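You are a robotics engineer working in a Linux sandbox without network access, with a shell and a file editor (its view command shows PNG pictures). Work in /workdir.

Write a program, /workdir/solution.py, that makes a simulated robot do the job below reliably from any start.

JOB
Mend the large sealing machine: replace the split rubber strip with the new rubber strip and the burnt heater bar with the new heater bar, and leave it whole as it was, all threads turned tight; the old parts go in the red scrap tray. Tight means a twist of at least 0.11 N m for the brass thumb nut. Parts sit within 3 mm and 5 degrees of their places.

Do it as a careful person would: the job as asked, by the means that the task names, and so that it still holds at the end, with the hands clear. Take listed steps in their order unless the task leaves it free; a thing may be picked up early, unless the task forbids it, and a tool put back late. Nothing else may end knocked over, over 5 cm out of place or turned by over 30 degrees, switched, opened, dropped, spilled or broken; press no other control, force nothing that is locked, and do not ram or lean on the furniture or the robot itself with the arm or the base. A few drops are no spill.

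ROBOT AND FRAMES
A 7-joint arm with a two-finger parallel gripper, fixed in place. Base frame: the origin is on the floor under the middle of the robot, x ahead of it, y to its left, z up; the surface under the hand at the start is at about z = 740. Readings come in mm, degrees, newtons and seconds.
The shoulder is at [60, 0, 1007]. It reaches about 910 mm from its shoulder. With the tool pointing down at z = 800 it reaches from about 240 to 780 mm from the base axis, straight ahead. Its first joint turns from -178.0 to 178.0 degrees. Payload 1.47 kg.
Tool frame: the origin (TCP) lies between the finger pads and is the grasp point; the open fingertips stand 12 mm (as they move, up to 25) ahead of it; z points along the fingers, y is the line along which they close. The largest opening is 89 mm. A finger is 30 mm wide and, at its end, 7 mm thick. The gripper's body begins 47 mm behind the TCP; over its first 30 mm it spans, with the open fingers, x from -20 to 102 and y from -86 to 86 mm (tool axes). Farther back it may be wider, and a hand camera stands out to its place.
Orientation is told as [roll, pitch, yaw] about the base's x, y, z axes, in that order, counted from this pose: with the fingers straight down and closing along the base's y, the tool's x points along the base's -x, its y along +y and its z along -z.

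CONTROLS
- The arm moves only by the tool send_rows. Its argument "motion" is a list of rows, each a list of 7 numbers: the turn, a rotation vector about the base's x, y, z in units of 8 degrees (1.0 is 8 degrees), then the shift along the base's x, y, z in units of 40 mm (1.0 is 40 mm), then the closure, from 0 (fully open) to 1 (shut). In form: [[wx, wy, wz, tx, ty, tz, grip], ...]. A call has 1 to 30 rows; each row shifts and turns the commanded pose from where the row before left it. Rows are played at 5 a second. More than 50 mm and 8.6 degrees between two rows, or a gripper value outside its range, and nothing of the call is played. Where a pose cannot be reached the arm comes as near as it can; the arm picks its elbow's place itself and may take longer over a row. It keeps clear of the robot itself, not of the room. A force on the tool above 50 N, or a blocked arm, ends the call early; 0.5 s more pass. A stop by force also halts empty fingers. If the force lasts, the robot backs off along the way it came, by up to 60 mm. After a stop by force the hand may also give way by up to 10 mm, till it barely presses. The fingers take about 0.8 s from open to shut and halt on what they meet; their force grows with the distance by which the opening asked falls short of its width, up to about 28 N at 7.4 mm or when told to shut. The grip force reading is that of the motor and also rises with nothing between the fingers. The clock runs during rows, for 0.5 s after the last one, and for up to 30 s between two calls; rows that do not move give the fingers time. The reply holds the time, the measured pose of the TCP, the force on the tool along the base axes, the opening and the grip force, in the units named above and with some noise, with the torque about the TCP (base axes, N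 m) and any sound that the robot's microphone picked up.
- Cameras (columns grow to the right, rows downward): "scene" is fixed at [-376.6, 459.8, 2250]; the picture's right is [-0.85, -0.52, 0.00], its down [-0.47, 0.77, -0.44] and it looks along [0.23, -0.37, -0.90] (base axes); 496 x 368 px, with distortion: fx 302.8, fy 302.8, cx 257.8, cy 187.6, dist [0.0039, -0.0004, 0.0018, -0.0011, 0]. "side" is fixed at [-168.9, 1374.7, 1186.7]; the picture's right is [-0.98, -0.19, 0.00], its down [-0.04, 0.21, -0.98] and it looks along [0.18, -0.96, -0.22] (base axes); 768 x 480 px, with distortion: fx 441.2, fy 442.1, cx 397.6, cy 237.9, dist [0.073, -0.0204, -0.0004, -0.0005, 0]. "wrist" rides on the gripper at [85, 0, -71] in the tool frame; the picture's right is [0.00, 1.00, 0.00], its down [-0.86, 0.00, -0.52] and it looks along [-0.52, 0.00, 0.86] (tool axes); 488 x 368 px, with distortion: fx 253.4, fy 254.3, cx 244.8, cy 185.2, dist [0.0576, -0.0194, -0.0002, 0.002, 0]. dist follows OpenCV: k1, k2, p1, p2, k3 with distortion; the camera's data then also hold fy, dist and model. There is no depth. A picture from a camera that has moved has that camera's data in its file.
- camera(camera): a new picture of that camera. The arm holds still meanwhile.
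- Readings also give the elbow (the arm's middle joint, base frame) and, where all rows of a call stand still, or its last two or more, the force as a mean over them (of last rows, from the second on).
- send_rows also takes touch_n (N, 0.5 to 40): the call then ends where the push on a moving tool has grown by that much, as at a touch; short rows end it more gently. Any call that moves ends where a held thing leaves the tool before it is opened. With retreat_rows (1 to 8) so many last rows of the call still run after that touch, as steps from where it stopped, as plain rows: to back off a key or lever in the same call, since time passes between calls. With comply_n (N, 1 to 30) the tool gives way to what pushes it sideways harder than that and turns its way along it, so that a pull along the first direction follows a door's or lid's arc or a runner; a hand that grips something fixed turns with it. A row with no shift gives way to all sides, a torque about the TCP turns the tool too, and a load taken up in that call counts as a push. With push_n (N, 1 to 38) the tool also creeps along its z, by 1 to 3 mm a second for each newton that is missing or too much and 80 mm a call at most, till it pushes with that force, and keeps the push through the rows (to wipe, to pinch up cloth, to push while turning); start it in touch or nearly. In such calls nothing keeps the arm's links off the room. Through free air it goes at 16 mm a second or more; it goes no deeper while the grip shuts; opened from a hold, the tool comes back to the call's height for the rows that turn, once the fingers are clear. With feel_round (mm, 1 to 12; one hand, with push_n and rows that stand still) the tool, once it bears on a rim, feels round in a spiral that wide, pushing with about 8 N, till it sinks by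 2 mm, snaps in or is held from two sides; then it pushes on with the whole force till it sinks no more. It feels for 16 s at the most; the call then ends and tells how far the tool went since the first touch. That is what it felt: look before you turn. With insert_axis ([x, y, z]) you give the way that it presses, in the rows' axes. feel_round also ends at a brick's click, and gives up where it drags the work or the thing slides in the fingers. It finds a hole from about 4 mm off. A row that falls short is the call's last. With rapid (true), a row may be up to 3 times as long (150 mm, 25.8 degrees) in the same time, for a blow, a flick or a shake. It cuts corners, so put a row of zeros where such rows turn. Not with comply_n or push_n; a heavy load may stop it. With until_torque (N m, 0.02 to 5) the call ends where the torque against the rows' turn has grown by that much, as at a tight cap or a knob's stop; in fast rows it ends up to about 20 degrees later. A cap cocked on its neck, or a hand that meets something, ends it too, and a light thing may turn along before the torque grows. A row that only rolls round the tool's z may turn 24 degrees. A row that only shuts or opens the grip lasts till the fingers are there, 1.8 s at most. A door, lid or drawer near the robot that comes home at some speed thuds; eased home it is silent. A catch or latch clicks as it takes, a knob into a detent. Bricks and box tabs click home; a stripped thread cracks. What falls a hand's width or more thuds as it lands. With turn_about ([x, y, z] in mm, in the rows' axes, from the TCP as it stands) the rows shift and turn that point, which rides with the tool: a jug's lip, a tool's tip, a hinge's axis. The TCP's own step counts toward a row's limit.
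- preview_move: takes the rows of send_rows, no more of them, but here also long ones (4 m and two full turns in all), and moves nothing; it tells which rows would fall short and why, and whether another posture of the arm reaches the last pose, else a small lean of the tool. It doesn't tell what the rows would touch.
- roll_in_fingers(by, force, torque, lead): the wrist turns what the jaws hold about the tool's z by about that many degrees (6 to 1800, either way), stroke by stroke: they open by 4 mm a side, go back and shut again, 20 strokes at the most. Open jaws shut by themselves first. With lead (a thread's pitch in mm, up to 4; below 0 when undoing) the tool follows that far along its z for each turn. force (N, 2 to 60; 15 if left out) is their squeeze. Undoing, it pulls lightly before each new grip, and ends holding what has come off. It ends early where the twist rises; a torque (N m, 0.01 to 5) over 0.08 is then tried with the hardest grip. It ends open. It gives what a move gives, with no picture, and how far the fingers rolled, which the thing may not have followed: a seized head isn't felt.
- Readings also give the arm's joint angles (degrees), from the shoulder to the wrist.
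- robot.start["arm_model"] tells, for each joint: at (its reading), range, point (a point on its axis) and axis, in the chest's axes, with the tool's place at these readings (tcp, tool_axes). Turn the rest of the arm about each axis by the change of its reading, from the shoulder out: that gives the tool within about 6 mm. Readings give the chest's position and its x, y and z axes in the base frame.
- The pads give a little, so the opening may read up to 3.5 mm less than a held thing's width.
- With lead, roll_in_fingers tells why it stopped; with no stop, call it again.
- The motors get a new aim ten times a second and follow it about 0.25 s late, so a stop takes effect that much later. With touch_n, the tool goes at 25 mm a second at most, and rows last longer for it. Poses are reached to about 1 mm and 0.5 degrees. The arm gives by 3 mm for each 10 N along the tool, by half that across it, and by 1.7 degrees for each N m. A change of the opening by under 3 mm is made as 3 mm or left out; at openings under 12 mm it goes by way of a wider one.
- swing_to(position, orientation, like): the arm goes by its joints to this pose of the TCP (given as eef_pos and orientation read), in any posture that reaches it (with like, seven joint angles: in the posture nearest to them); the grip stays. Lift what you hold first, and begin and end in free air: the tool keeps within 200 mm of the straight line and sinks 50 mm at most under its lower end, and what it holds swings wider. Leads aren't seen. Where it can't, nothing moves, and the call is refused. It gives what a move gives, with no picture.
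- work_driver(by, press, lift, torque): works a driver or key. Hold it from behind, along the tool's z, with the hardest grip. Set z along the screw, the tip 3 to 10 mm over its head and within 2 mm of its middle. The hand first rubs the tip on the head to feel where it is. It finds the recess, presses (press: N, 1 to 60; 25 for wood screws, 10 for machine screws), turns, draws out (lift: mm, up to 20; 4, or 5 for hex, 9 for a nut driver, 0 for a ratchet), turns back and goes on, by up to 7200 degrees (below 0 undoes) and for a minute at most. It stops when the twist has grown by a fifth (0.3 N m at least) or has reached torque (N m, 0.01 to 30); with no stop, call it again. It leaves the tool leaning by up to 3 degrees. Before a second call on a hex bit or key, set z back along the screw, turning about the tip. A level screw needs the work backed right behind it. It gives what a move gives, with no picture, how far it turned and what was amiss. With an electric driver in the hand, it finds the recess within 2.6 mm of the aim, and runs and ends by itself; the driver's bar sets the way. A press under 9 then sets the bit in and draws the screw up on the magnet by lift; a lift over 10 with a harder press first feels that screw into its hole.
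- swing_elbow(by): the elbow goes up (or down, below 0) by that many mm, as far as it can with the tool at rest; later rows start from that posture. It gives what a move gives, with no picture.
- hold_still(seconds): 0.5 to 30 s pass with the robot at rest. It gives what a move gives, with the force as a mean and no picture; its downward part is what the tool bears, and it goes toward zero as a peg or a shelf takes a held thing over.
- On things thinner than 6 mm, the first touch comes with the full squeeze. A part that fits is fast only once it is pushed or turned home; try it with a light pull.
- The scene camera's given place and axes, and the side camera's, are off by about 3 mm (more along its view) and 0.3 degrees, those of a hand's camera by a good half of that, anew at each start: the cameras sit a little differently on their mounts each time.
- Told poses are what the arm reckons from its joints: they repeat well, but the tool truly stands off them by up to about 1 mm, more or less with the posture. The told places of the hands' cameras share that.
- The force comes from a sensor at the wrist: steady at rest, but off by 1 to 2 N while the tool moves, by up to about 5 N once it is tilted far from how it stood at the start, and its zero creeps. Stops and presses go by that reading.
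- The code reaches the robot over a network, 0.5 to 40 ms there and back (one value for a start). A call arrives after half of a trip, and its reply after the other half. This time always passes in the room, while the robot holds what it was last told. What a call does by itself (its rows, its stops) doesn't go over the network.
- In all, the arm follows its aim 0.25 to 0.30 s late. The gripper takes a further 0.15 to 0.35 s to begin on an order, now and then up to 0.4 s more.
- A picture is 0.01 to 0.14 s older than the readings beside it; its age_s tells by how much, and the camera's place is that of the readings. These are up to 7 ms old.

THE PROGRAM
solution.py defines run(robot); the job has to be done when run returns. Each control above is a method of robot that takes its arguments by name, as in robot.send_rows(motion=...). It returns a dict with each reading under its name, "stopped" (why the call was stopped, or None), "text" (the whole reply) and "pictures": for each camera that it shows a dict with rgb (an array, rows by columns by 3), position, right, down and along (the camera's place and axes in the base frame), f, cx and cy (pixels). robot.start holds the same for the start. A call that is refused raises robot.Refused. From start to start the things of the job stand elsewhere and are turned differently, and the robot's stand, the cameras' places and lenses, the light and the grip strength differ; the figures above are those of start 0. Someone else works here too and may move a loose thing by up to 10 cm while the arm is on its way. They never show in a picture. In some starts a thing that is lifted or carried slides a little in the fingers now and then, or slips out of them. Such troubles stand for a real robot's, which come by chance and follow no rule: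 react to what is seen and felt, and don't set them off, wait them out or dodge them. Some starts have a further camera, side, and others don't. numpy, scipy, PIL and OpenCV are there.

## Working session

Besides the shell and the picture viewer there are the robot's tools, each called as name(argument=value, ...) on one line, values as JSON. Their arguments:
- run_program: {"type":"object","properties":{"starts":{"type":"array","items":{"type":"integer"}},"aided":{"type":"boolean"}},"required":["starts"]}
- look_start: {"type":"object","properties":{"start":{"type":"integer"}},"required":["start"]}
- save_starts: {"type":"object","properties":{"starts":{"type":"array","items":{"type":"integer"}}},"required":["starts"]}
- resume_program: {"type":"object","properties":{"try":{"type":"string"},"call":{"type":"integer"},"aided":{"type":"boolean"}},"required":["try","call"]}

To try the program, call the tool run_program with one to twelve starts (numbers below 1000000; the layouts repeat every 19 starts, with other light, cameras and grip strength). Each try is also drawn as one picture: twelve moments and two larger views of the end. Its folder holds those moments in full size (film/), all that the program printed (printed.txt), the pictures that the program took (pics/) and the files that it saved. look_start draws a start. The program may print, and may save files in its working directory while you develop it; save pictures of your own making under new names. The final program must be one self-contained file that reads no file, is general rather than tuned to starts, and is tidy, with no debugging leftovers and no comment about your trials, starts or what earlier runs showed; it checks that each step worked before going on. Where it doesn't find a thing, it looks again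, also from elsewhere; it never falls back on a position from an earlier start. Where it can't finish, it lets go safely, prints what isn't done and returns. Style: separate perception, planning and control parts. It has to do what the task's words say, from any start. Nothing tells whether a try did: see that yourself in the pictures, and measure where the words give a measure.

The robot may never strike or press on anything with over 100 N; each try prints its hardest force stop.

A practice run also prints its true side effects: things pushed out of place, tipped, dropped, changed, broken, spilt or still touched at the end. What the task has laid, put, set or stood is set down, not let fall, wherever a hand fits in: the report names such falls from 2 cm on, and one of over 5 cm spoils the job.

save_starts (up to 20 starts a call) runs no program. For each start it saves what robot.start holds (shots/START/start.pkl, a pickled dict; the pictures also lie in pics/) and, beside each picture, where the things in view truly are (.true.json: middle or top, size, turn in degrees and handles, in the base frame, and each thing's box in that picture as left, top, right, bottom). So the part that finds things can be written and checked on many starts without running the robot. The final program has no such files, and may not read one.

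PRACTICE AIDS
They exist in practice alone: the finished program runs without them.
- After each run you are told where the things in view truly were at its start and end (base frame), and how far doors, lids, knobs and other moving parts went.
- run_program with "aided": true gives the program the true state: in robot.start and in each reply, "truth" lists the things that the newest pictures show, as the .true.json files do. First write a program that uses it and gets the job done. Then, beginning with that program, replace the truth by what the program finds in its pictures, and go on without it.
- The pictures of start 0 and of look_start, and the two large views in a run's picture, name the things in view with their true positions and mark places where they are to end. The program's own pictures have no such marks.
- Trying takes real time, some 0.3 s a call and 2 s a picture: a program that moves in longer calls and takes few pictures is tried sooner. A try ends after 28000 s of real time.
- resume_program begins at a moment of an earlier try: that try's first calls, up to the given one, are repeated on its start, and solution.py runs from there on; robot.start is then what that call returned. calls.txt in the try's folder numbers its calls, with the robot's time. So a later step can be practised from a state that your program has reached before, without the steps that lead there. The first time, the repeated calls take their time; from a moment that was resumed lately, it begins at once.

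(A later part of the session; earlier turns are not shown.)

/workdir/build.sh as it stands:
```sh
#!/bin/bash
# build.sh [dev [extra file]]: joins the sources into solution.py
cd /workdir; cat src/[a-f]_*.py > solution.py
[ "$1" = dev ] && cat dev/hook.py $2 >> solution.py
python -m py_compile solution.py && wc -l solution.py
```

```bash
cd /workdir && ls && wc -l src/* && cat build.sh && ls runs | tail -8
```

```text
__pycache__
build.sh
dev
pics
runs
shots
solution.py
src
start0
      0 src/__pycache__
    107 src/a_head.py
    161 src/b_things.py
    444 src/c_perception.py
    246 src/d_planning.py
    145 src/e_control.py
    700 src/f_job.py
   1803 totalwc: src/__pycache__: Is a directory
```

```bash
cd /workdir && cat src/a_head* src/b_things* src/d_planning*
```

```text
"""Mends the large sealing machine: a new rubber strip, a new heater bar, the old ones scrapped.

All lengths are in mm and all angles in degrees, in the base frame unless told otherwise.
"""
from dataclasses import dataclass, field, replace
from functools import partial
from itertools import product

import cv2
import numpy as np
from scipy.spatial.transform import Rotation

# ---------------------------------------------------------------- geometry

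UP = np.array([0.0, 0.0, 1.0])
STILL = np.zeros(3)
DOWNWARD = np.diag([-1.0, 1.0, -1.0])
SHOULDER = np.array([60.0, 0.0, 1007.0])
TABLE = 740.0
FULL_OPENING = 88.8
FINGERTIP = 25.0
ENDS = (1, -1)


def unit(yaw):
    return np.array([np.cos(np.radians(yaw)), np.sin(np.radians(yaw)), 0.0])


def at(point, z):
    return np.array([point[0], point[1], z], float)


def heading(vector):
    return np.degrees(np.arctan2(vector[1], vector[0]))


def azimuth(point):
    return heading(point - SHOULDER)


def span(a, b):
    """Horizontal distance."""
    return np.hypot(a[0] - b[0], a[1] - b[1])


def wrap(angle, period=360.0):
    return (angle + period / 2) % period - period / 2


def turn(vector):
    return Rotation.from_rotvec(vector, degrees=True).as_matrix()


def tip_length(opening):
    """How far the fingertips stand ahead of the TCP."""
    return np.interp(opening, [0, 12, 20, 30, 40, 60, 88.8], [24.2, 24.9, 25.2, 24.8, 24.1, 21.0, 12.2])


@dataclass(frozen=True)
class Pose:
    """A frame. A thing's frame lies on its underside: u runs along it, v across it and w up."""

    origin: np.ndarray
    axes: np.ndarray

    @staticmethod
    def flat(origin, yaw):
        return Pose(np.array(origin, float), turn(UP * yaw))

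    @property
    def yaw(self):
        return heading(self.axes[:, 0])

    def point(self, u, v=0.0, w=0.0):
        return self.origin + self.axes @ np.array([u, v, w])

    def place(self, points):
        return points @ self.axes.T + self.origin

    def local(self, points):
        return (points - self.origin) @ self.axes

    def moved(self, u=0.0, v=0.0, w=0.0, roll=0.0, pitch=0.0, yaw=0.0):
        """Shifted and turned in its own axes."""
        return Pose(self.point(u, v, w), self.axes @ turn([roll, pitch, yaw]))

    def shifted(self, vector):
        return Pose(self.origin + vector, self.axes)

    def raised(self, by):
        return self.shifted(UP * by)

    def at_height(self, z):
        return Pose(at(self.origin, z), self.axes)

    def within(self, frame):
        return Pose(frame.local(self.origin), frame.axes.T @ self.axes)

    def carried(self, frame):
        return Pose(frame.place(self.origin), frame.axes @ self.axes)

    def gap(self, other, length):
        """The larger horizontal distance between the ends of a thing that long in the two poses."""
        return max(span(self.point(u), other.point(u)) for u in (-length / 2, length / 2))


ORIGIN = Pose(STILL, np.eye(3))


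# ---------------------------------------------------------------- the things

# The machine's frame lies midway between the studs; its v points to the open lid.
MACHINE_LENGTH, MACHINE_V, HINGE_V = 306.0, (-23.0, 183.0), 80.0
DECK = 24.0
RING_V = (42.0, 118.0)
RING_SIZE, RING_POCKET = (219.7, 30.0, 10.0), (220.6, 30.5)
GROOVE_V, GROOVE_FLOOR = 160.0, 20.0
RECESS_FLOOR = 21.0
STUD_U, STUD_TOP, NUT_TOP = 122.0, 36.0, 43.0

STRIP_SIZE = (210.0, 10.8, 14.0)
CROWN_RADIUS, FOOT_RADIUS = 3.3, 1.2
BAR_SIZE = (266.0, 13.8, 13.0)
BODY_LENGTH, TAB_HEIGHT = 210.0, 3.0
NUT_SIZE, NUT_HEAD, NUT_PITCH = (20.6, 20.6, 18.0), 10.0, 0.7
TRAY_SIZE, TRAY_BASE, TRAY_FLOOR = (307.5, 107.5, 22.0), (304.0, 104.0), 4.0

# The solid parts of the machine and the tray, as boxes: u and v of the middle, then length, width and height.
RING_BOXES = (*((0, v + side, 220, 7, 34) for v in RING_V for side in (11.5, -11.5)),
              *((u, v, 7, 30, 34) for v in RING_V for u in (106.5, -106.5)))
MACHINE_BOXES = ((0, HINGE_V, 306, 206, DECK), *RING_BOXES, *((u, 0, 4, 4, STUD_TOP) for u in (STUD_U, -STUD_U)),
                 *((u, HINGE_V, 66, 10, 40) for u in (108, -108)), *((u, HINGE_V, 4, 190, 36) for u in (148, -148)))
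SEAT_BOXES = ((0, GROOVE_V, 212, 11, DECK), (0, 0, 268, 15, DECK))
TRAY_BOXES = ((0, 0, 304, 104, TRAY_FLOOR), *((0, v, 308, 5, 22) for v in (51.5, -51.5)),
              *((u, 0, 5, 108, 22) for u in (151.5, -151.5)))

# Bounds on light, red and yellow, in tones relative to the table's wood.
BLACK_RUBBER = ((-1.6, -0.22, -0.37), (-0.4, -0.1, -0.17))
GREY_RUBBER = ((-0.6, -0.16, -0.26), (-0.08, -0.085, -0.14))
BRIGHT_METAL = ((-0.1, -0.2, -0.33), (0.75, -0.03, 0.1))
BURNT_METAL = ((-1.7, -0.12, -0.25), (-0.35, 0.16, -0.03))
BRASS = ((-1.0, 0.0, 0.55), (0.3, 0.14, 1.0))
BURNT_BRASS = ((-1.5, 0.02, 0.22), (0.1, 0.22, 0.6))
FEET = (0, 1, -1, 2)


@dataclass(frozen=True)
class Outline:
    """A convex solid whose silhouette shows as a fall of one tone from inside to outside."""

    corners: np.ndarray
    tone: str
    sign: float = 1.0
    where: object = None


@dataclass(frozen=True)
class Shape:
    """How a thing is known: by its outlines, and from afar by patches of colour at one height.

    foot tells where its underside points: 0 down, 1 or -1 along v or against it, 2 up.
    paint and tab_paint are the least and the most light, red and yellow that a long thing shows on any side.
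    """

    size: tuple
    outlines: tuple
    patches: tuple
    patch_height: float
    symmetry: float = 180.0
    foot: int = 0
    paint: tuple = None
    tab_paint: tuple = None


def block(u, v, w):
    return np.array([[a, b, c] for a in u for b in v for c in w], float)


def box(size, margin=0.0):
    length, width, height = size
    return block((-length / 2 - margin, length / 2 + margin), (-width / 2 - margin, width / 2 + margin),
                 (-margin, height + margin))


def rectangle(size, v, w):
    return block((-size[0] / 2, size[0] / 2), (v - size[1] / 2, v + size[1] / 2), (w,))


def both_ends(colour, u0, u1, v0, v1):
    return (colour, u0, u1, v0, v1), (colour, -u1, -u0, v0, v1)


def both_sides(colour, u0, u1, v0, v1):
    return (colour, u0, u1, v0, v1), (colour, u0, u1, -v1, -v0)


def nut_outline(u, top, where=None):
    """The knurled head, without the collar under it."""
    rim = [[u, 0, w] + NUT_SIZE[0] / 2 * unit(a) for a in range(0, 360, 10) for w in (top - NUT_HEAD, top)]
    return Outline(np.array(rim), "yellow", 1, where)


def machine_shape(with_nuts):
    outlines = [Outline(np.vstack([rectangle(RING_SIZE, v, DECK + RING_SIZE[2]), rectangle(RING_POCKET, v, DECK)]),
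                        "light", -1, lambda p, v=v: (abs(p[:, 0]) < 95) | (abs(p[:, 1] - v) < 7))
                for v in RING_V]
    if with_nuts:
        top = DECK + NUT_SIZE[2]
        outlines += [nut_outline(u, top, lambda p: p[:, 2] > top - 8) for u in (STUD_U, -STUD_U)]
    patches = (("dark", -100, 100, 27, 57), ("dark", -100, 100, 103, 133), ("white", -60, 60, 62, 74),
               ("white", -100, 100, 139, 150), *both_ends("white", 118, 143, 25, 65),
               *both_ends("white", 118, 143, 100, 175), *both_ends("not white", 112, 132, -6, 6))
    return Shape((MACHINE_LENGTH, MACHINE_V[1] - MACHINE_V[0], DECK), tuple(outlines), patches, DECK + 4, 360.0)


def rolled(corners, size, foot):
    """A long thing's points and its size when it lies with its underside that way."""
    length, width, height = size
    size = (length, height, width) if foot % 2 else size
    return (corners - UP * height / 2) @ turn([-90 * foot, 0, 0]) + UP * size[2] / 2, size


def strip_shape(colour, paint, foot):
    length, width, height = STRIP_SIZE
    profile = [(side * (width / 2 - r + r * np.cos(a)), height / 2 + top * (height / 2 - r + r * np.sin(a)))
               for top, r in ((1, CROWN_RADIUS), (-1, FOOT_RADIUS)) for side in (1, -1)
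               for a in np.linspace(0, np.pi / 2, 5)]
    body = np.array([[u, v, w] for u in (-length / 2, length / 2) for v, w in profile])
    corners, size = rolled(body, STRIP_SIZE, foot)
    patches = (*both_ends(colour, 0, 60, -3, 3), *both_ends(colour, 60, 102, -3, 3),
               *both_sides("not " + colour, -95, 95, 13, 19), *both_ends("not " + colour, 112, 126, -4, 4),
               *both_ends("not brass", 110, 130, -4, 4))
    return Shape(size, (Outline(corners, "glow", -1),), patches, height / 2, foot=foot, paint=paint)


def bar_shape(paint, tab_paint, foot):
    length, width, height = BAR_SIZE
    half = BODY_LENGTH / 2
    tab, size = rolled(block((half, length / 2), (-width / 2, width / 2), (0, TAB_HEIGHT)), BAR_SIZE, foot)
    outlines = (Outline(rectangle((BODY_LENGTH, size[1]), 0, size[2]), "blue"),
                *(Outline(tab * (end, 1, 1), "yellow", 1, lambda p: abs(p[:, 0]) > half + 6) for end in ENDS))
    patches = (*both_ends("brass", 112, 131, -4, 4), *both_ends("not dark", 0, 98, -4, 4),
               *both_ends("not brass", 0, 95, -4, 4), *both_ends("not brass", 140, 150, -4, 4),
               ("not brass", 110, 134, 13, 19), ("not brass", -134, -110, -19, -13))
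    return Shape(size, outlines, patches, height / 2, foot=foot, paint=paint, tab_paint=tab_paint)


def tray_shape():
    length, width, height = TRAY_SIZE
    outline = Outline(np.vstack([rectangle(TRAY_SIZE, 0, height - 1), rectangle(TRAY_BASE, 0, 1)]), "red", 1,
                      lambda p: (abs(p[:, 0]) < length / 2 - 18) | (abs(p[:, 1]) < width / 2 - 18))
    patches = (*both_ends("red", 0, 110, -50, 50), *both_ends("red", 110, 150, -45, 45),
               *both_sides("not red", -140, 140, 62, 72), *both_ends("not red", 162, 172, -45, 45))
    return Shape(TRAY_SIZE, (outline,), patches, height / 2)


def nut_shape():
    patches = (("brass", -6, 6, -6, 6), *both_ends("not brass", 19, 25, -10, 10),
               *both_sides("not brass", -10, 10, 19, 25))
    return Shape(NUT_SIZE, (nut_outline(0, NUT_SIZE[2]),), patches, 13.0, 3.0)


MACHINE, WHOLE_MACHINE = machine_shape(False), machine_shape(True)
NEW_STRIP = tuple(strip_shape("dark", BLACK_RUBBER, foot) for foot in FEET)
OLD_STRIP = tuple(strip_shape("grey", GREY_RUBBER, foot) for foot in FEET)
NEW_BAR = tuple(bar_shape(BRIGHT_METAL, BRASS, foot) for foot in FEET)
OLD_BAR = tuple(bar_shape(BURNT_METAL, BURNT_BRASS, foot) for foot in FEET)
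TRAY, NUT = tray_shape(), nut_shape()


# ---------------------------------------------------------------- planning

WRIST_BACK, WRIST_ASIDE, LONGEST_STRETCH = 247.0, 76.0, 641.0
WRIST_RANGE = 160.0
CAMERA_AHEAD, CAMERA_BACK = 85.0, 71.0
CARRY_LEVEL, HOVER = TABLE + 52.0, 44.0
TIP_ROLL = 61.5
STROKE = 280.0
FINGER_PROFILE = ((0, 0), (3.5, 0), (7, 0), (10, 7.5), (12.5, 7.5))
ANY_OFFSET, GRIP_DEPTH = (0, 25, 50, 70, 88), 7.5


def hand(position, yaw, lean=STILL):
    return Pose(np.array(position, float), turn(lean) @ turn(UP * yaw) @ DOWNWARD)


def lean_of(tool):
    axis = np.cross(-UP, tool.axes[:, 2])
    sine = np.linalg.norm(axis)
    return axis * np.degrees(np.arctan2(sine, -tool.axes[2, 2])) / max(sine, 1e-9)


def yaw_of(tool):
    """The tool's yaw, counted so that the wrist never passes its stop between two such values."""
    facing = azimuth(tool.origin)
    return facing - (facing - heading(-turn(-lean_of(tool)) @ tool.axes[:, 0])) % 360


def mid_yaw(point):
    """The yaw at which the wrist is in the middle of its range."""
    return azimuth(point) - 180


def wrist_turn(tool):
    return abs(yaw_of(tool) - mid_yaw(tool.origin))


def stretch(tool):
    """The distance from the shoulder to the wrist."""
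    flange = tool.point(0, 0, -WRIST_BACK) - SHOULDER
    aside = flange - tool.axes[:, 2] * (flange @ tool.axes[:, 2])
    return np.linalg.norm(flange - WRIST_ASIDE * aside / np.linalg.norm(aside))


def feasible(tool):
    return stretch(tool) <= LONGEST_STRETCH and wrist_turn(tool) <= WRIST_RANGE


def viewpoint(position, yaw):
    """An upright hand as near to that position and yaw as the arm allows."""
    middle = mid_yaw(position)
    tool = hand(position, middle + np.clip(wrap(yaw - middle), -WRIST_RANGE, WRIST_RANGE))
    while stretch(tool) > LONGEST_STRETCH:
        tool = tool.shifted(2 * unit(middle))
    return tool


def square_yaws(pose, point):
    """The four yaws square to a thing, the easiest for the wrist first."""
    middle = mid_yaw(point)
    return sorted((middle + wrap(pose.yaw + k - middle) for k in range(0, 360, 90)), key=lambda yaw: abs(yaw - middle))


def screwing_yaws(machine, point, way):
    """The wrist's first and last yaw for turning a nut, anticlockwise for way 1; the one at which the nut is
    free of its thread is square to the machine."""
    middle = mid_yaw(point)
    square = max(yaw for yaw in square_yaws(machine, point) if yaw < middle + WRIST_RANGE - 8)
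    return (middle - STROKE / 2, square)[::way]


def survey_poses(radius, azimuths):
    return [hand(at(SHOULDER + radius * unit(a), TABLE + 340), a - 90) for a in azimuths]


def overview(centre, height, side=1):
    """A hand that shows the surroundings of a point, looking across the way from the robot to it."""
    yaw = azimuth(centre) - 90 * side
    return viewpoint(centre - 40 * unit(azimuth(centre)) + 50 * unit(yaw) + UP * height, yaw)


def end_views(thing, tool):
    """Hands that show the profile of a long thing's ends, the nearer turn first."""
    reach = thing.shape.size[0] / 2 - 15
    hands = [viewpoint(thing.pose.point(end * reach, 0, 66), thing.pose.yaw + 90 - 90 * end) for end in (1, -1)]
    return sorted(hands, key=lambda other: abs(yaw_of(other) - yaw_of(tool)))


def side_views(pose, height, tool):
    """Hands that show a whole long thing from either side, with the camera that high; the nearer turn first."""
    centre = at(pose.origin, TABLE + DECK + height - CAMERA_BACK)
    hands = [viewpoint(centre + (CAMERA_AHEAD - 0.3 * height) * unit(yaw), yaw)
             for yaw in (pose.yaw + 90, pose.yaw - 90)]
    return sorted(hands, key=lambda other: abs(yaw_of(other) - yaw_of(tool)))


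def grip_views(thing, grip):
    """Hands turned as for a grip: with the camera straight over the thing's end, and over the grip itself."""
    side = np.sign(grip.axes[:, 0] @ thing.pose.axes[:, 0])
    over_end = thing.pose.point(side * (thing.shape.size[0] / 2 - CAMERA_AHEAD + 8))
    return [viewpoint(at(over_end, max(over_end[2], thing.pose.origin[2]) + 75), yaw_of(grip)), grip.raised(HOVER)]


def hand_on(pose, side, offset, rise):
    """The hand across a long thing, its camera towards the given end and its TCP that far over the underside."""
    return Pose(pose.point(side * offset, 0, rise), pose.axes @ np.diag([side, -side, -1.0]))


def grip_on(thing, side, offset, depth):
    """A grip with the fingertips that far below the thing's top, leaning only as far as reach demands."""
    middle = thing.pose.moved(w=thing.shape.size[2] - depth)
    for lean in sorted(range(-20, 21), key=abs):
        grip = hand_on(middle.moved(roll=lean), side, offset, FINGERTIP)
        if feasible(grip) and feasible(grip.raised(55)):
            return grip
    return None


def clearance(points, solids):
    """How near the points come to the nearest of the solids, each a box with a pose and a size."""
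    def gap(pose, size):
        u, v, w = pose.local(points).T
        return np.max([abs(u) - size[0] / 2, abs(v) - size[1] / 2, w - size[2]], 0).min()
    return min(gap(*solid) for solid in solids)


def room(tool, opening, solids):
    """The clearance of the fingers at that opening."""
    points = [[x, side * (opening / 2 + y), FINGERTIP - z]
              for x in range(-15, 16, 3) for side in (1, -1) for y, z in FINGER_PROFILE]
    return clearance(tool.place(np.array(points)), solids)


def best_grip(thing, solids, offsets=ANY_OFFSET, depth=GRIP_DEPTH, sides=ENDS):
    """The hand and its opening: roomy above all, then upright, at an early offset and easy on the wrist."""
    options = []
    for rank, offset in enumerate(offsets):
        for grip in filter(None, (grip_on(thing, side, offset, depth) for side in sides)):
            for play in (14, 9, 5) if thing.rough else (8, 4):
                opening = thing.shape.size[1] + play
                crowding = np.clip(2 - room(grip, opening, solids), 0, 4)
                cost = 20 * crowding + 30 * abs(grip.axes[2, 1]) + 12 * rank - play + wrist_turn(grip) / 200
                options.append((cost, grip, opening))
    return min(options, key=lambda option: option[0])[1:] if options else None


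def best_push(thing, solids):
    """The shut hand behind a thing's end and where it ends the shortest push that leaves room for a grip."""
    length, width, _ = thing.shape.size
    body = thing.pose.place(block(np.linspace(-length / 2, length / 2, 50), (-width / 4, width / 4), (2,)))

    def lane_room(lane):
        return min(1.5, *(room(tool, 0, solids) if feasible(tool) else 0 for tool in lane))

    for distance, way, side in product(range(20, 161, 20), ENDS, ENDS):
        ahead = way * thing.pose.axes[:, 0]
        start = grip_on(thing, side, -way * side * (length / 2 + 22), 4.5)
        choice = best_grip(replace(thing, pose=thing.pose.moved(way * distance)), solids)
        if start and choice and room(*choice, solids) > 1.9 and clearance(body + ahead * distance, solids) > -1:
            lane = max(([start.moved(v=aside).shifted(ahead * u) for u in range(0, distance + 21, 20)]
                        for aside in sorted(range(-9, 10), key=abs)), key=lane_room)
            if lane_room(lane) > 0.4:
                return lane[0], lane[-1]
    return None


def squared(thing, tool):
    """A thing's pose in the tool frame once the pads have closed on it."""
    half = thing.shape.size[2] / 2
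    middle = thing.pose.moved(w=half).within(tool)
    side = np.sign(middle.axes[0, 0])
    return Pose(middle.origin * (1, 0, 1) + UP * half, np.diag([side, -side, -1.0]))


def hand_for(target, held):
    """The hand that brings a thing, held in that pose, to its target."""
    return ORIGIN.within(held).carried(target)


def easier_way(target, held, tool):
    """The target or its half turn, whichever the wrist reaches with less turning."""
    def effort(way):
        goal = hand_for(way, held)
        return not feasible(goal), abs(yaw_of(goal) - yaw_of(tool))
    return min((target, target.moved(yaw=180)), key=effort)


def route(start, goal, height, turning_spot):
    """Waypoints up to a safe height, across and down; a large turn is made over the given spot."""
    if span(start.origin, goal.origin) < 6 and abs(yaw_of(goal) - yaw_of(start)) < 4:
        return [goal]
    up, over = (pose.at_height(max(pose.origin[2], height)) for pose in (start, goal))
    if abs(yaw_of(goal) - yaw_of(start)) < 30:
        return [up, over, goal]
    spot, middle = at(turning_spot, max(height, min(up.origin[2], over.origin[2]))), mid_yaw(turning_spot)
    turns = [hand(spot, np.clip(yaw_of(pose), middle - WRIST_RANGE, middle + WRIST_RANGE)) for pose in (start, goal)]
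    return [up, *turns, over, goal]


def over_tray(tray, point, margin=0.0):
    u, v, _ = tray.local(point)
    return abs(u) < TRAY_SIZE[0] / 2 + margin and abs(v) < TRAY_SIZE[1] / 2 + margin


def ends_of(thing):
    return thing.pose.place(np.outer((0.5, -0.5), (thing.shape.size[0], 0, 0)))


def lies_in(tray, thing):
    return all(over_tray(tray, end, -2) and end[2] < tray.origin[2] + TRAY_SIZE[2] - 8 for end in ends_of(thing))


def over_machine(machine, point, margin=0.0, far_edge=MACHINE_V[1]):
    u, v, _ = machine.local(point)
    return abs(u) < MACHINE_LENGTH / 2 + margin and MACHINE_V[0] - margin < v < far_edge + margin


def tray_frame(tray, machine):
    """The tray's frame with u away from the robot, and the sign of v on the side away from the machine."""
    frame = tray if tray.axes[:, 0] @ (tray.origin - SHOULDER) > 0 else tray.moved(yaw=180)
    return frame, -np.sign(frame.local(machine.point(0, HINGE_V))[1])


def scrap_place(tray, machine, aside):
    frame, away = tray_frame(tray, machine)
    return frame.moved(v=away * aside, w=TRAY_FLOOR)


def staging_place(tray, machine):
    """A place across the tray's rims and beside the scrap in it, with u away from the machine."""
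    frame, away = tray_frame(tray, machine)
    return frame.moved(70, 26 * away, TRAY_SIZE[2], yaw=90 * away)


def tipping_hand(place, back, held, height):
    """The hand rolled down towards the robot, with the middle of the held thing just over the place."""
    upright = hand_on(place, 1, 0, 0)
    axes = turn(np.cross(UP, back) * TIP_ROLL) @ upright.axes
    return Pose(place.point(0, 0, 20) - axes @ (held.origin - UP * height / 2), axes)


def dither(step, count):
    """Offsets to try in turn: none, then round a widening spiral."""
    return [step * np.sqrt(max(k - 1, 0) / 1.5) * unit(137.5 * k) for k in range(count)]
```

```bash
cd /workdir && cat src/e_control.py && sed -n 1,330p src/f_job.py
```

```text
# ---------------------------------------------------------------- control

ROW_SHIFT, ROW_TURN, ROW_ROLL, MOST_ROWS = 40.0, 8.0, 23.9, 30
REST = (STILL, STILL)


class Trouble(Exception):
    """Something went wrong that another attempt may mend."""


class Arm:
    """Moves, grips and looks, and keeps track of what the fingers hold."""

    def __init__(self, robot):
        self.robot, self.state = robot, robot.start
        self.opening = FULL_OPENING
        self.mount = np.zeros(6)
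        self.sounds = ""
        self.load, self.held = None, None

    @property
    def tool(self):
        axes = Rotation.from_euler("xyz", self.state["orientation"], degrees=True).as_matrix() @ DOWNWARD
        return Pose(np.array(self.state["eef_pos"], float), axes)

    @property
    def z(self):
        return self.state["eef_pos"][2]

    @property
    def twist(self):
        """The torque with which a held thing resists being turned clockwise."""
        return self.state["ft_torque"][2]

    def play(self, steps, **stops):
        """Plays (turn, shift) steps and tells whether one of the given stops ended them."""
        closure = float(np.clip(1 - self.opening / FULL_OPENING, 0, 1))
        rows = [[*map(float, spin / ROW_TURN), *map(float, shift / ROW_SHIFT), closure] for spin, shift in steps]
        for first in range(0, len(rows), MOST_ROWS):
            self.state = self.robot.send_rows(motion=rows[first:first + MOST_ROWS], **stops)
            self.sounds += str(self.state.get("heard", ""))
            if self.load and self.state["width"] < 5:
                fallen = self.forget_load()
                fallen.lost = True
                raise Trouble(f"the {fallen.name} slipped from the fingers")
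            if self.state["stopped"]:
                if not {"touch_n", "until_torque"} & set(stops):
                    raise Trouble(f"the arm was stopped: {self.state['stopped']}")
                return True
        return False

    def follow(self, waypoints, step=ROW_SHIFT, **stops):
        steps, start = [], self.tool
        for goal in waypoints:
            shift, yaw, lean = goal.origin - start.origin, yaw_of(start), lean_of(start)
            more_yaw, more_lean = yaw_of(goal) - yaw, lean_of(goal) - lean
            count = max(np.linalg.norm(shift) / step, (abs(more_yaw) + np.linalg.norm(more_lean)) / ROW_TURN)
            count = max(int(np.ceil(count)), 1)
            axes = [hand(STILL, yaw + more_yaw * t, lean + more_lean * t).axes for t in np.linspace(0, 1, count + 1)]
            steps += [(Rotation.from_matrix(b @ a.T).as_rotvec(degrees=True), shift / count)
                      for a, b in zip(axes, axes[1:])] + [REST]
            start = goal
        return self.play(steps, **stops)

    def move(self, goal, step=ROW_SHIFT):
        """Goes straight to a pose, once more if what the arm had given way leaves it short."""
        for _ in range(2):
            self.follow([goal], step)
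            if np.linalg.norm(self.tool.origin - goal.origin) < 1.5:
                break

    def settle(self, goal, marks, tolerance):
        """Comes down to a pose until the marks (in the tool frame) are within the tolerance of it, level-wise."""
        for attempt in range(8):
            self.follow([goal.raised(3), goal] if attempt else [goal], step=20)
            misses = (self.tool.place(marks) - goal.place(marks))[:, :2]
            if np.linalg.norm(misses, axis=1).max() < tolerance * (1 + attempt / 8):
                break

    def feel(self, rise, force, step=1.0):
        """Moves slowly up or down and tells whether it met a force on the way."""
        count = max(int(np.ceil(abs(rise) / step)), 1)
        return self.play([(STILL, UP * rise / count)] * count + [REST], touch_n=force)

    def lower(self, z, force=2.0, step=1.5):
        return self.feel(z - self.z, force, step)

    def press(self, force, until=None):
        """Presses on from a touch up to a force or a sound, eases off and tells whether the sound came."""
        self.sounds, start, depth = "", self.z, 0.0
        while depth < 30 and self.state["wrist_force"][2] < force and not (until and until in self.sounds):
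            self.play([(STILL, -2 * UP), REST])
            depth += 2
        self.play([(STILL, UP * max(depth - (start - self.z) - 1, 0)), REST])
        return bool(until) and until in self.sounds

    def rub(self, radius, depth):
        """Presses that much deeper and circles on the spot."""
        path = [radius * min(2 * t, 1, 8 * (1 - t)) * unit(1080 * t) for t in np.linspace(0, 1, 28)]
        self.play([(STILL, -depth * UP)] + [(STILL, step) for step in np.diff(path, axis=0)] + [REST])

    def spin(self, angle, rise=0.0, rest=1, **stops):
        """Turns about the vertical, anticlockwise from above."""
        count = max(int(np.ceil(abs(angle) / ROW_ROLL)), 1)
        return self.play([(UP * angle / count, UP * rise / count)] * count + [REST] * rest, **stops)

    def forget_load(self):
        """Takes the load to be where the fingers last had it."""
        load, self.load = self.load, None
        if load:
            load.expect(self.held.carried(self.tool), load.shape)
        return load

    def open(self, opening):
        self.forget_load()
        self.opening = opening
        self.play([REST] * 2)

    def close(self, thing):
        """Grips a thing, which must be as wide as it is in one of the ways it may lie."""
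        self.opening = 0.0
        self.play([REST] * 2)
        fitting = [shape for shape in (thing.shape, *thing.shapes) if abs(self.state["width"] - shape.size[1]) < 1.7]
        if not fitting:
            self.open(max(self.state["width"], thing.shape.size[1]) + 6)
            thing.lost = thing.loose
            raise Trouble(f"the fingers did not close on the {thing.name} as they should")
        thing.shape = fitting[0]

    def take(self, thing, held):
        self.load, self.held = thing, held
        thing.loose, thing.snags = True, []

    def swing(self, goal):
        """Goes to a pose with the elbow up and the wrist wound as the planning expects."""
        yaw, facing = yaw_of(goal), azimuth(goal.origin)
        self.state = self.robot.swing_to(position=goal.origin.tolist(), orientation=[0.0, 0.0, float(wrap(yaw))],
                                         like=[float(facing), 0, 0, 100, 0, 80, float(facing - yaw - 180)])

    def look(self):
        self.play([REST] * 2)
        picture = self.robot.camera(camera="wrist")["pictures"]["wrist"]
        return View(picture, self.tool, self.state["width"], self.mount)


# ---------------------------------------------------------------- the job

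SURVEYS = (survey_poses(470, (75, 50, 25, 0, -20)), survey_poses(560, (-70, -45, -15, 12, 38, 62, 90, 115)))
BENCH_CENTRE, BENCH_RADIUS = np.array([430.0, 180.0, TABLE]), 600.0
GROOVE = Pose.flat((0, GROOVE_V, GROOVE_FLOOR), 0)
RECESS = Pose.flat((0, 0, RECESS_FLOOR), 0)
PARKING_U, PARKING_V = 124.0, 42.0
NUT_RISE, NUT_OPENING = 38.3, 29.0
FAINT, CLEAR = 0.2, 0.37
SNUG, TIGHT, VERY_TIGHT = 0.04, 0.13, 0.27
STRIP_SLOTS, BAR_SLOTS = (-27, -19), (1, 14, 28, -14, -28)


class Bench:
    """Keeps track of the things on the bench and takes the hand safely among them."""

    def __init__(self, arm):
        self.arm, self.rng = arm, np.random.default_rng(0)
        self.machine, self.tray = Thing("machine", (MACHINE,)), Thing("scrap tray", (TRAY,))
        self.new_strip, self.old_strip = Thing("new strip", NEW_STRIP), Thing("split strip", OLD_STRIP)
        self.new_bar, self.old_bar = Thing("new heater bar", NEW_BAR), Thing("burnt heater bar", OLD_BAR)
        self.nuts = {end: Thing("thumb nut", (NUT,)) for end in ENDS}

    def parts_besides(self, thing):
        """The other parts that lie at known places."""
        parts = (self.new_strip, self.old_strip, self.new_bar, self.old_bar, *self.nuts.values())
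        return [part for part in parts if part.pose and not part.lost and part not in (thing, self.arm.load)]

    def solids(self, thing):
        """All that is known to stand on the table besides that thing, as boxes."""
        boxes = [(part.pose, part.shape.size) for part in self.parts_besides(thing)]
        for owner, pieces in ((self.machine, MACHINE_BOXES), (self.tray, TRAY_BOXES)):
            boxes += [(owner.pose.moved(u, v), size) for u, v, *size in pieces]
        return boxes

    def decoys(self, thing):
        """The corners of all that could be taken for a long thing, or for its edges."""
        solids = [(part.pose, part.shape.size) for part in self.parts_besides(thing)]
        solids += [(self.machine.pose.moved(u, v, DECK), (length, width, top - DECK))
                   for u, v, length, width, top in RING_BOXES + SEAT_BOXES]
        return [pose.place(box(size)) for pose, size in solids]

    def travel(self, goal):
        arm = self.arm
        if arm.load:
            height, step = CARRY_LEVEL + arm.held.origin[2], 25.0
        else:
            height, step = CARRY_LEVEL + FINGERTIP, ROW_SHIFT
        arm.follow(route(arm.tool, goal, height, self.turning_spot(goal.origin)), step)

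    def turning_spot(self, goal):
        """A point on the way with room round it for the hand and its load."""
        machine, tray = self.machine.pose, self.tray.pose
        if machine is None:
            return goal
        for point in (goal, self.arm.tool.origin):
            if over_machine(machine, point, far_edge=HINGE_V) or (tray and over_tray(tray, point)):
                return point
        spots = [machine.point(0, HINGE_V / 2)] + ([tray.origin] if tray else [])
        return min(spots, key=lambda spot: span(spot, goal) + span(spot, self.arm.tool.origin))

    def look_from(self, tool):
        self.travel(tool)
        return self.arm.look()

    def look_past_load(self):
        view, arm = self.arm.look(), self.arm
        if arm.load:
            view.hide(arm.held.carried(view.tool).place(box(arm.load.shape.size, margin=3)))
        return view

    def look_for(self, thing):
        """A view with the decoys masked."""
        view = self.look_past_load()
        if thing.shape is not NUT:
            for corners in self.decoys(thing):
                view.hide(corners)
        return view

    def discover(self):
        """Finds the machine, calibrates the camera on it, and finds the tray and the spares."""
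        arm, views = self.arm, []
        arm.move(arm.tool.at_height(max(arm.z, SURVEYS[0][0].origin[2])))
        arm.swing(SURVEYS[0][0])
        for poses in SURVEYS:
            views += [self.look_from(pose) for pose in poses]
            if self.machine.pose is None:
                self.find_machine(views)
            if self.machine.pose is not None:
                missing = [thing for thing in (self.tray, self.new_strip, self.new_bar)
                           if thing.pose is None and not self.spot(thing, views, BENCH_CENTRE, BENCH_RADIUS)]
                if not missing:
                    return
        raise Trouble(f"the {(missing[0] if self.machine.pose else self.machine).name} was not found")

    def find_machine(self, views):
        for score, guess in search(MACHINE, views, TABLE, BENCH_CENTRE, BENCH_RADIUS)[:2]:
            if score < 0.04:
                break
            close = [self.look_from(viewpoint(guess.point(0, 60, 240), guess.yaw))]
            guess = fit(WHOLE_MACHINE, close, guess, RESTING).pose
            for end in ENDS:
                spot = guess.point(end * STUD_U, 0, 110)
                yaws = sorted(square_yaws(guess, spot)[:3])
                close += [self.look_from(hand(spot, yaw)) for yaw in yaws[::-end]]
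            result = calibrate(close, guess)
            if result.good:
                self.machine.expect(result.pose)
                self.old_strip.expect(GROOVE.carried(result.pose))
                self.old_bar.expect(RECESS.carried(result.pose))
                for end, nut in self.nuts.items():
                    nut.expect(result.pose.moved(end * STUD_U, 0, DECK))
                return
            self.arm.mount[:] = 0

    def spot(self, thing, views, centre, radius):
        """Searches the views for a thing that lies flat on the table; for a nut, first on the machine's deck."""
        others, machine = self.parts_besides(thing), self.machine.pose

        def allowed(on_deck, pose):
            return (over_machine(machine, pose.origin) == on_deck
                    and all(span(pose.origin, other.pose.origin) > 10 for other in others))

        levels = [(True, machine.origin[2] + DECK)] * (thing.shape is NUT) + [(False, TABLE)]
        return any(thing.spot(views, level, centre, radius, partial(allowed, on_deck)) for on_deck, level in levels)

    def find(self, thing):
        """Looks for a thing round where it last was, from two sides, then all over the bench."""
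        if thing.loose and thing.shape.paint:
            return self.trace(thing)
        centre, views = at(thing.pose.origin, TABLE), []
        for side in (1, 1, -1):
            self.travel(overview(centre, 220, side))
            if self.spot(thing, [self.look_for(thing)], centre, 200):
                return
            self.arm.play([REST] * 8)
        for poses in SURVEYS:
            for pose in poses:
                self.travel(pose)
                views.append(self.look_for(thing))
            if self.spot(thing, views, BENCH_CENTRE, BENCH_RADIUS):
                return
        raise Trouble(f"the {thing.name} was not found")

    def trace(self, thing):
        """Finds a long thing that has gone astray: from afar, where it was lost or elsewhere, and then from near."""
        def look(guess, height, reach, rounds):
            views = [self.look_from(tool) for tool in side_views(guess, height, self.arm.tool)]
            tracer = Tracer(thing.shape, views, self.solids(thing), self.decoys(thing))
            return tracer.find(guess, reach, rounds, self.rng)

        last = Pose.flat(thing.pose.origin, thing.pose.yaw)
        for place in (last, last.moved(yaw=90), self.machine.pose.moved(v=HINGE_V), self.tray.pose):
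            score, pose = look(place, 300, 180, 8)
            for _ in range(2):
                if score < FAINT:
                    break
                rough = Pose.flat(pose.origin, pose.yaw)
                score, pose = look(rough, 180, 65, 2)
                if score > CLEAR and span(pose.origin, rough.origin) < 25 and abs(wrap(pose.yaw - rough.yaw, 180)) < 10:
                    thing.expect(pose, rough=True)
                    return
        raise Trouble(f"the {thing.name} was not found")

    def stays(self, thing, tool):
        """Looks whether a thing is about where it was thought to be, and finds it if it is not."""
        self.travel(tool)
        shift = thing.follow(self.look_for(thing))
        if shift == np.inf:
            self.find(thing)
        return shift < MOVED

    def confirm(self, thing, viewpoints):
        """Looks at a thing from the poses that viewpoints gives for it until it is seen at rest from all."""
        if thing.lost:
            self.find(thing)
        for _ in range(4):
            if thing.rough or all(self.stays(thing, tool) for tool in viewpoints()):
                return
        raise Trouble(f"the {thing.name} was not seen at rest")

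    def in_tray(self, thing):
        """Looks whether an old part lies in the tray, and finds it if it is not where it was left."""
        tray = self.tray
        self.confirm(tray, lambda: side_views(tray.pose, 220, self.arm.tool)[:1])
        if thing.lost or not lies_in(tray.pose, thing) or not hides_tray(thing, self.arm.look()):
            self.find(thing)
        return lies_in(tray.pose, thing)

    def machine_here(self, view):
        """The machine's pose as this view shows it, which takes in the arm's own errors here."""
        for part in self.parts_besides(None):
            if part.shape is NUT:
                view.hide(part.pose.place(box(NUT_SIZE)))
        result = fit(MACHINE, [view], self.machine.pose, UNMOVED, reach=5.0)
        if result.good and result.pose.gap(self.machine.pose, MACHINE_LENGTH) < STIRRED:
            return result.pose
        self.refind_machine()
        raise Trouble("the machine was not where it had been")

    def refind_machine(self):
        old = self.machine.pose
        self.travel(overview(old.point(0, HINGE_V), 260))
        view = self.look_past_load()
        for _, guess in search(MACHINE, [view], old.origin[2], old.origin, 150)[:1]:
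            views = [view]
            for end in ENDS:
                spot = guess.point(end * STUD_U, 0, 110)
                self.travel(hand(spot, square_yaws(guess, spot)[0]))
                views.append(self.look_past_load())
            result = fit(MACHINE, views, guess, SHIMMED)
            if result.good:
                self.machine.expect(result.pose)


class Job:
    """The steps of the repair. Each can be begun again after a trouble, from wherever that left things."""

    def __init__(self, robot):
        self.arm = Arm(robot)
        self.bench = Bench(self.arm)
        self.deck_error = 0.0
        self.free_twists = []

    def steps(self):
        bench = self.bench
        return [("find the machine, the spares and the tray", bench.discover),
                ("scrap the split strip", lambda: self.scrap(bench.old_strip, self.pry_out_strip, STRIP_SLOTS)),
                ("put in the new strip", self.fit_strip),
                ("press the new strip home", self.press_strip),
                ("undo the first nut", lambda: self.undo_nut(1)),
                ("undo the second nut", lambda: self.undo_nut(-1)),
                ("scrap the burnt bar", lambda: self.scrap(bench.old_bar, self.lift_out_bar, BAR_SLOTS)),
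                ("put in the new bar", self.fit_bar),
                ("bed the new bar in its recess", self.bed_bar),
                ("put back the first nut", lambda: self.start_nut(1)),
                ("tighten the first nut", lambda: self.tighten_nut(1)),
                ("put back the second nut", lambda: self.start_nut(-1)),
                ("tighten the second nut", lambda: self.tighten_nut(-1)),
                ("see that the split strip is in the tray", lambda: self.check_scrap(bench.old_strip)),
                ("see that the burnt bar is in the tray", lambda: self.check_scrap(bench.old_bar))]

    def persist(self, step, tries=8):
        for left in reversed(range(tries)):
            try:
                return step()
            except Trouble as trouble:
                print(f"Trouble: {trouble}.")
                if not left:
                    raise

    def withdraw(self):
        """Sets down whatever is held and takes the hand clear."""
        arm = self.arm
        if arm.load:
            arm.lower(TABLE + FINGERTIP, step=3.0)
        arm.open(arm.state["width"] + 8)
        aloft = at(SHOULDER + 420 * unit(azimuth(arm.tool.origin)), TABLE + 260)
        self.bench.travel(viewpoint(aloft, yaw_of(arm.tool)))

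    # handling

    def reach_down(self, grip, deeper=0.0):
        """Lowers the fingers round a thing, that much deeper if they can, and tells whether their way was free."""
        arm = self.arm
        slack = 3.5 + arm.opening / 2 * abs(grip.axes[2, 1])
        self.bench.travel(grip.at_height(max(grip.origin[2] + 12, CARRY_LEVEL + FINGERTIP - 10)))
        if not (arm.lower(grip.origin[2] + 10, force=4.0, step=3.0) or arm.lower(grip.origin[2] - deeper)):
            return True
        free = arm.z < grip.origin[2] + slack
        arm.move(arm.tool.raised(0.8 if free else 12))
        return free

    def push_clear(self, thing):
        """Pushes a thing that is hemmed in to where the fingers have room; tells whether there was a way."""
        arm = self.arm
        push = best_push(thing, self.bench.solids(thing) + thing.snags)
        if push is None:
            return False
        start, end = push
        arm.open(0)
        if self.reach_down(start):
            arm.follow([end.at_height(arm.z)], step=5, touch_n=6.0)
            thing.pose = thing.pose.shifted(at(arm.tool.origin - start.origin, 0))
        arm.move(arm.tool.raised(25))
        thing.lost = True
        return True

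    def pick(self, thing, **wishes):
        """Takes up a long thing that lies loose."""
        arm, bench = self.arm, self.bench

        def plan():
            choice = best_grip(thing, bench.solids(thing) + thing.snags, **wishes)
            if choice is None:
                raise Trouble(f"the {thing.name} is out of reach")
            return choice

        arm.open(26)
        bench.confirm(thing, lambda: grip_views(thing, plan()[0]))
        grip, opening = plan()
        thing.loose, thing.views = True, []
        if room(grip, opening, bench.solids(thing) + thing.snags) < -0.5 and self.push_clear(thing):
            raise Trouble(f"the {thing.name} was hemmed in")
        arm.open(opening)
        if not self.reach_down(grip, deeper=3.0 * thing.rough):
            thing.lost = thing.rough
            thing.snags += [(Pose.flat(grip.point(0, side * (opening / 2 + 8), FINGERTIP), grip.yaw), (20, 3, 9))
                            for side in ENDS]
            raise Trouble(f"the fingers met something beside the {thing.name}")
        arm.close(thing)
        arm.take(thing, squared(thing, arm.tool))
        arm.move(arm.tool.raised(12), step=6)

    def set_down(self, goal, force=2.0):
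        """Lowers the load from over the hand's goal until it rests, and lets go unless it rests too high."""
        arm = self.arm
        over = arm.tool
        arm.lower(goal.origin[2] - 4, force)
        if arm.z > goal.origin[2] + 7:
            arm.move(over)
            return False
        thing, level = arm.load, arm.held.carried(goal).origin[2]
        arm.open(thing.shape.size[1] + 7)
        thing.expect(Pose.flat(at(thing.pose.origin, level), thing.pose.yaw), thing.shape)
        arm.move(arm.tool.raised(20))
        return True
```

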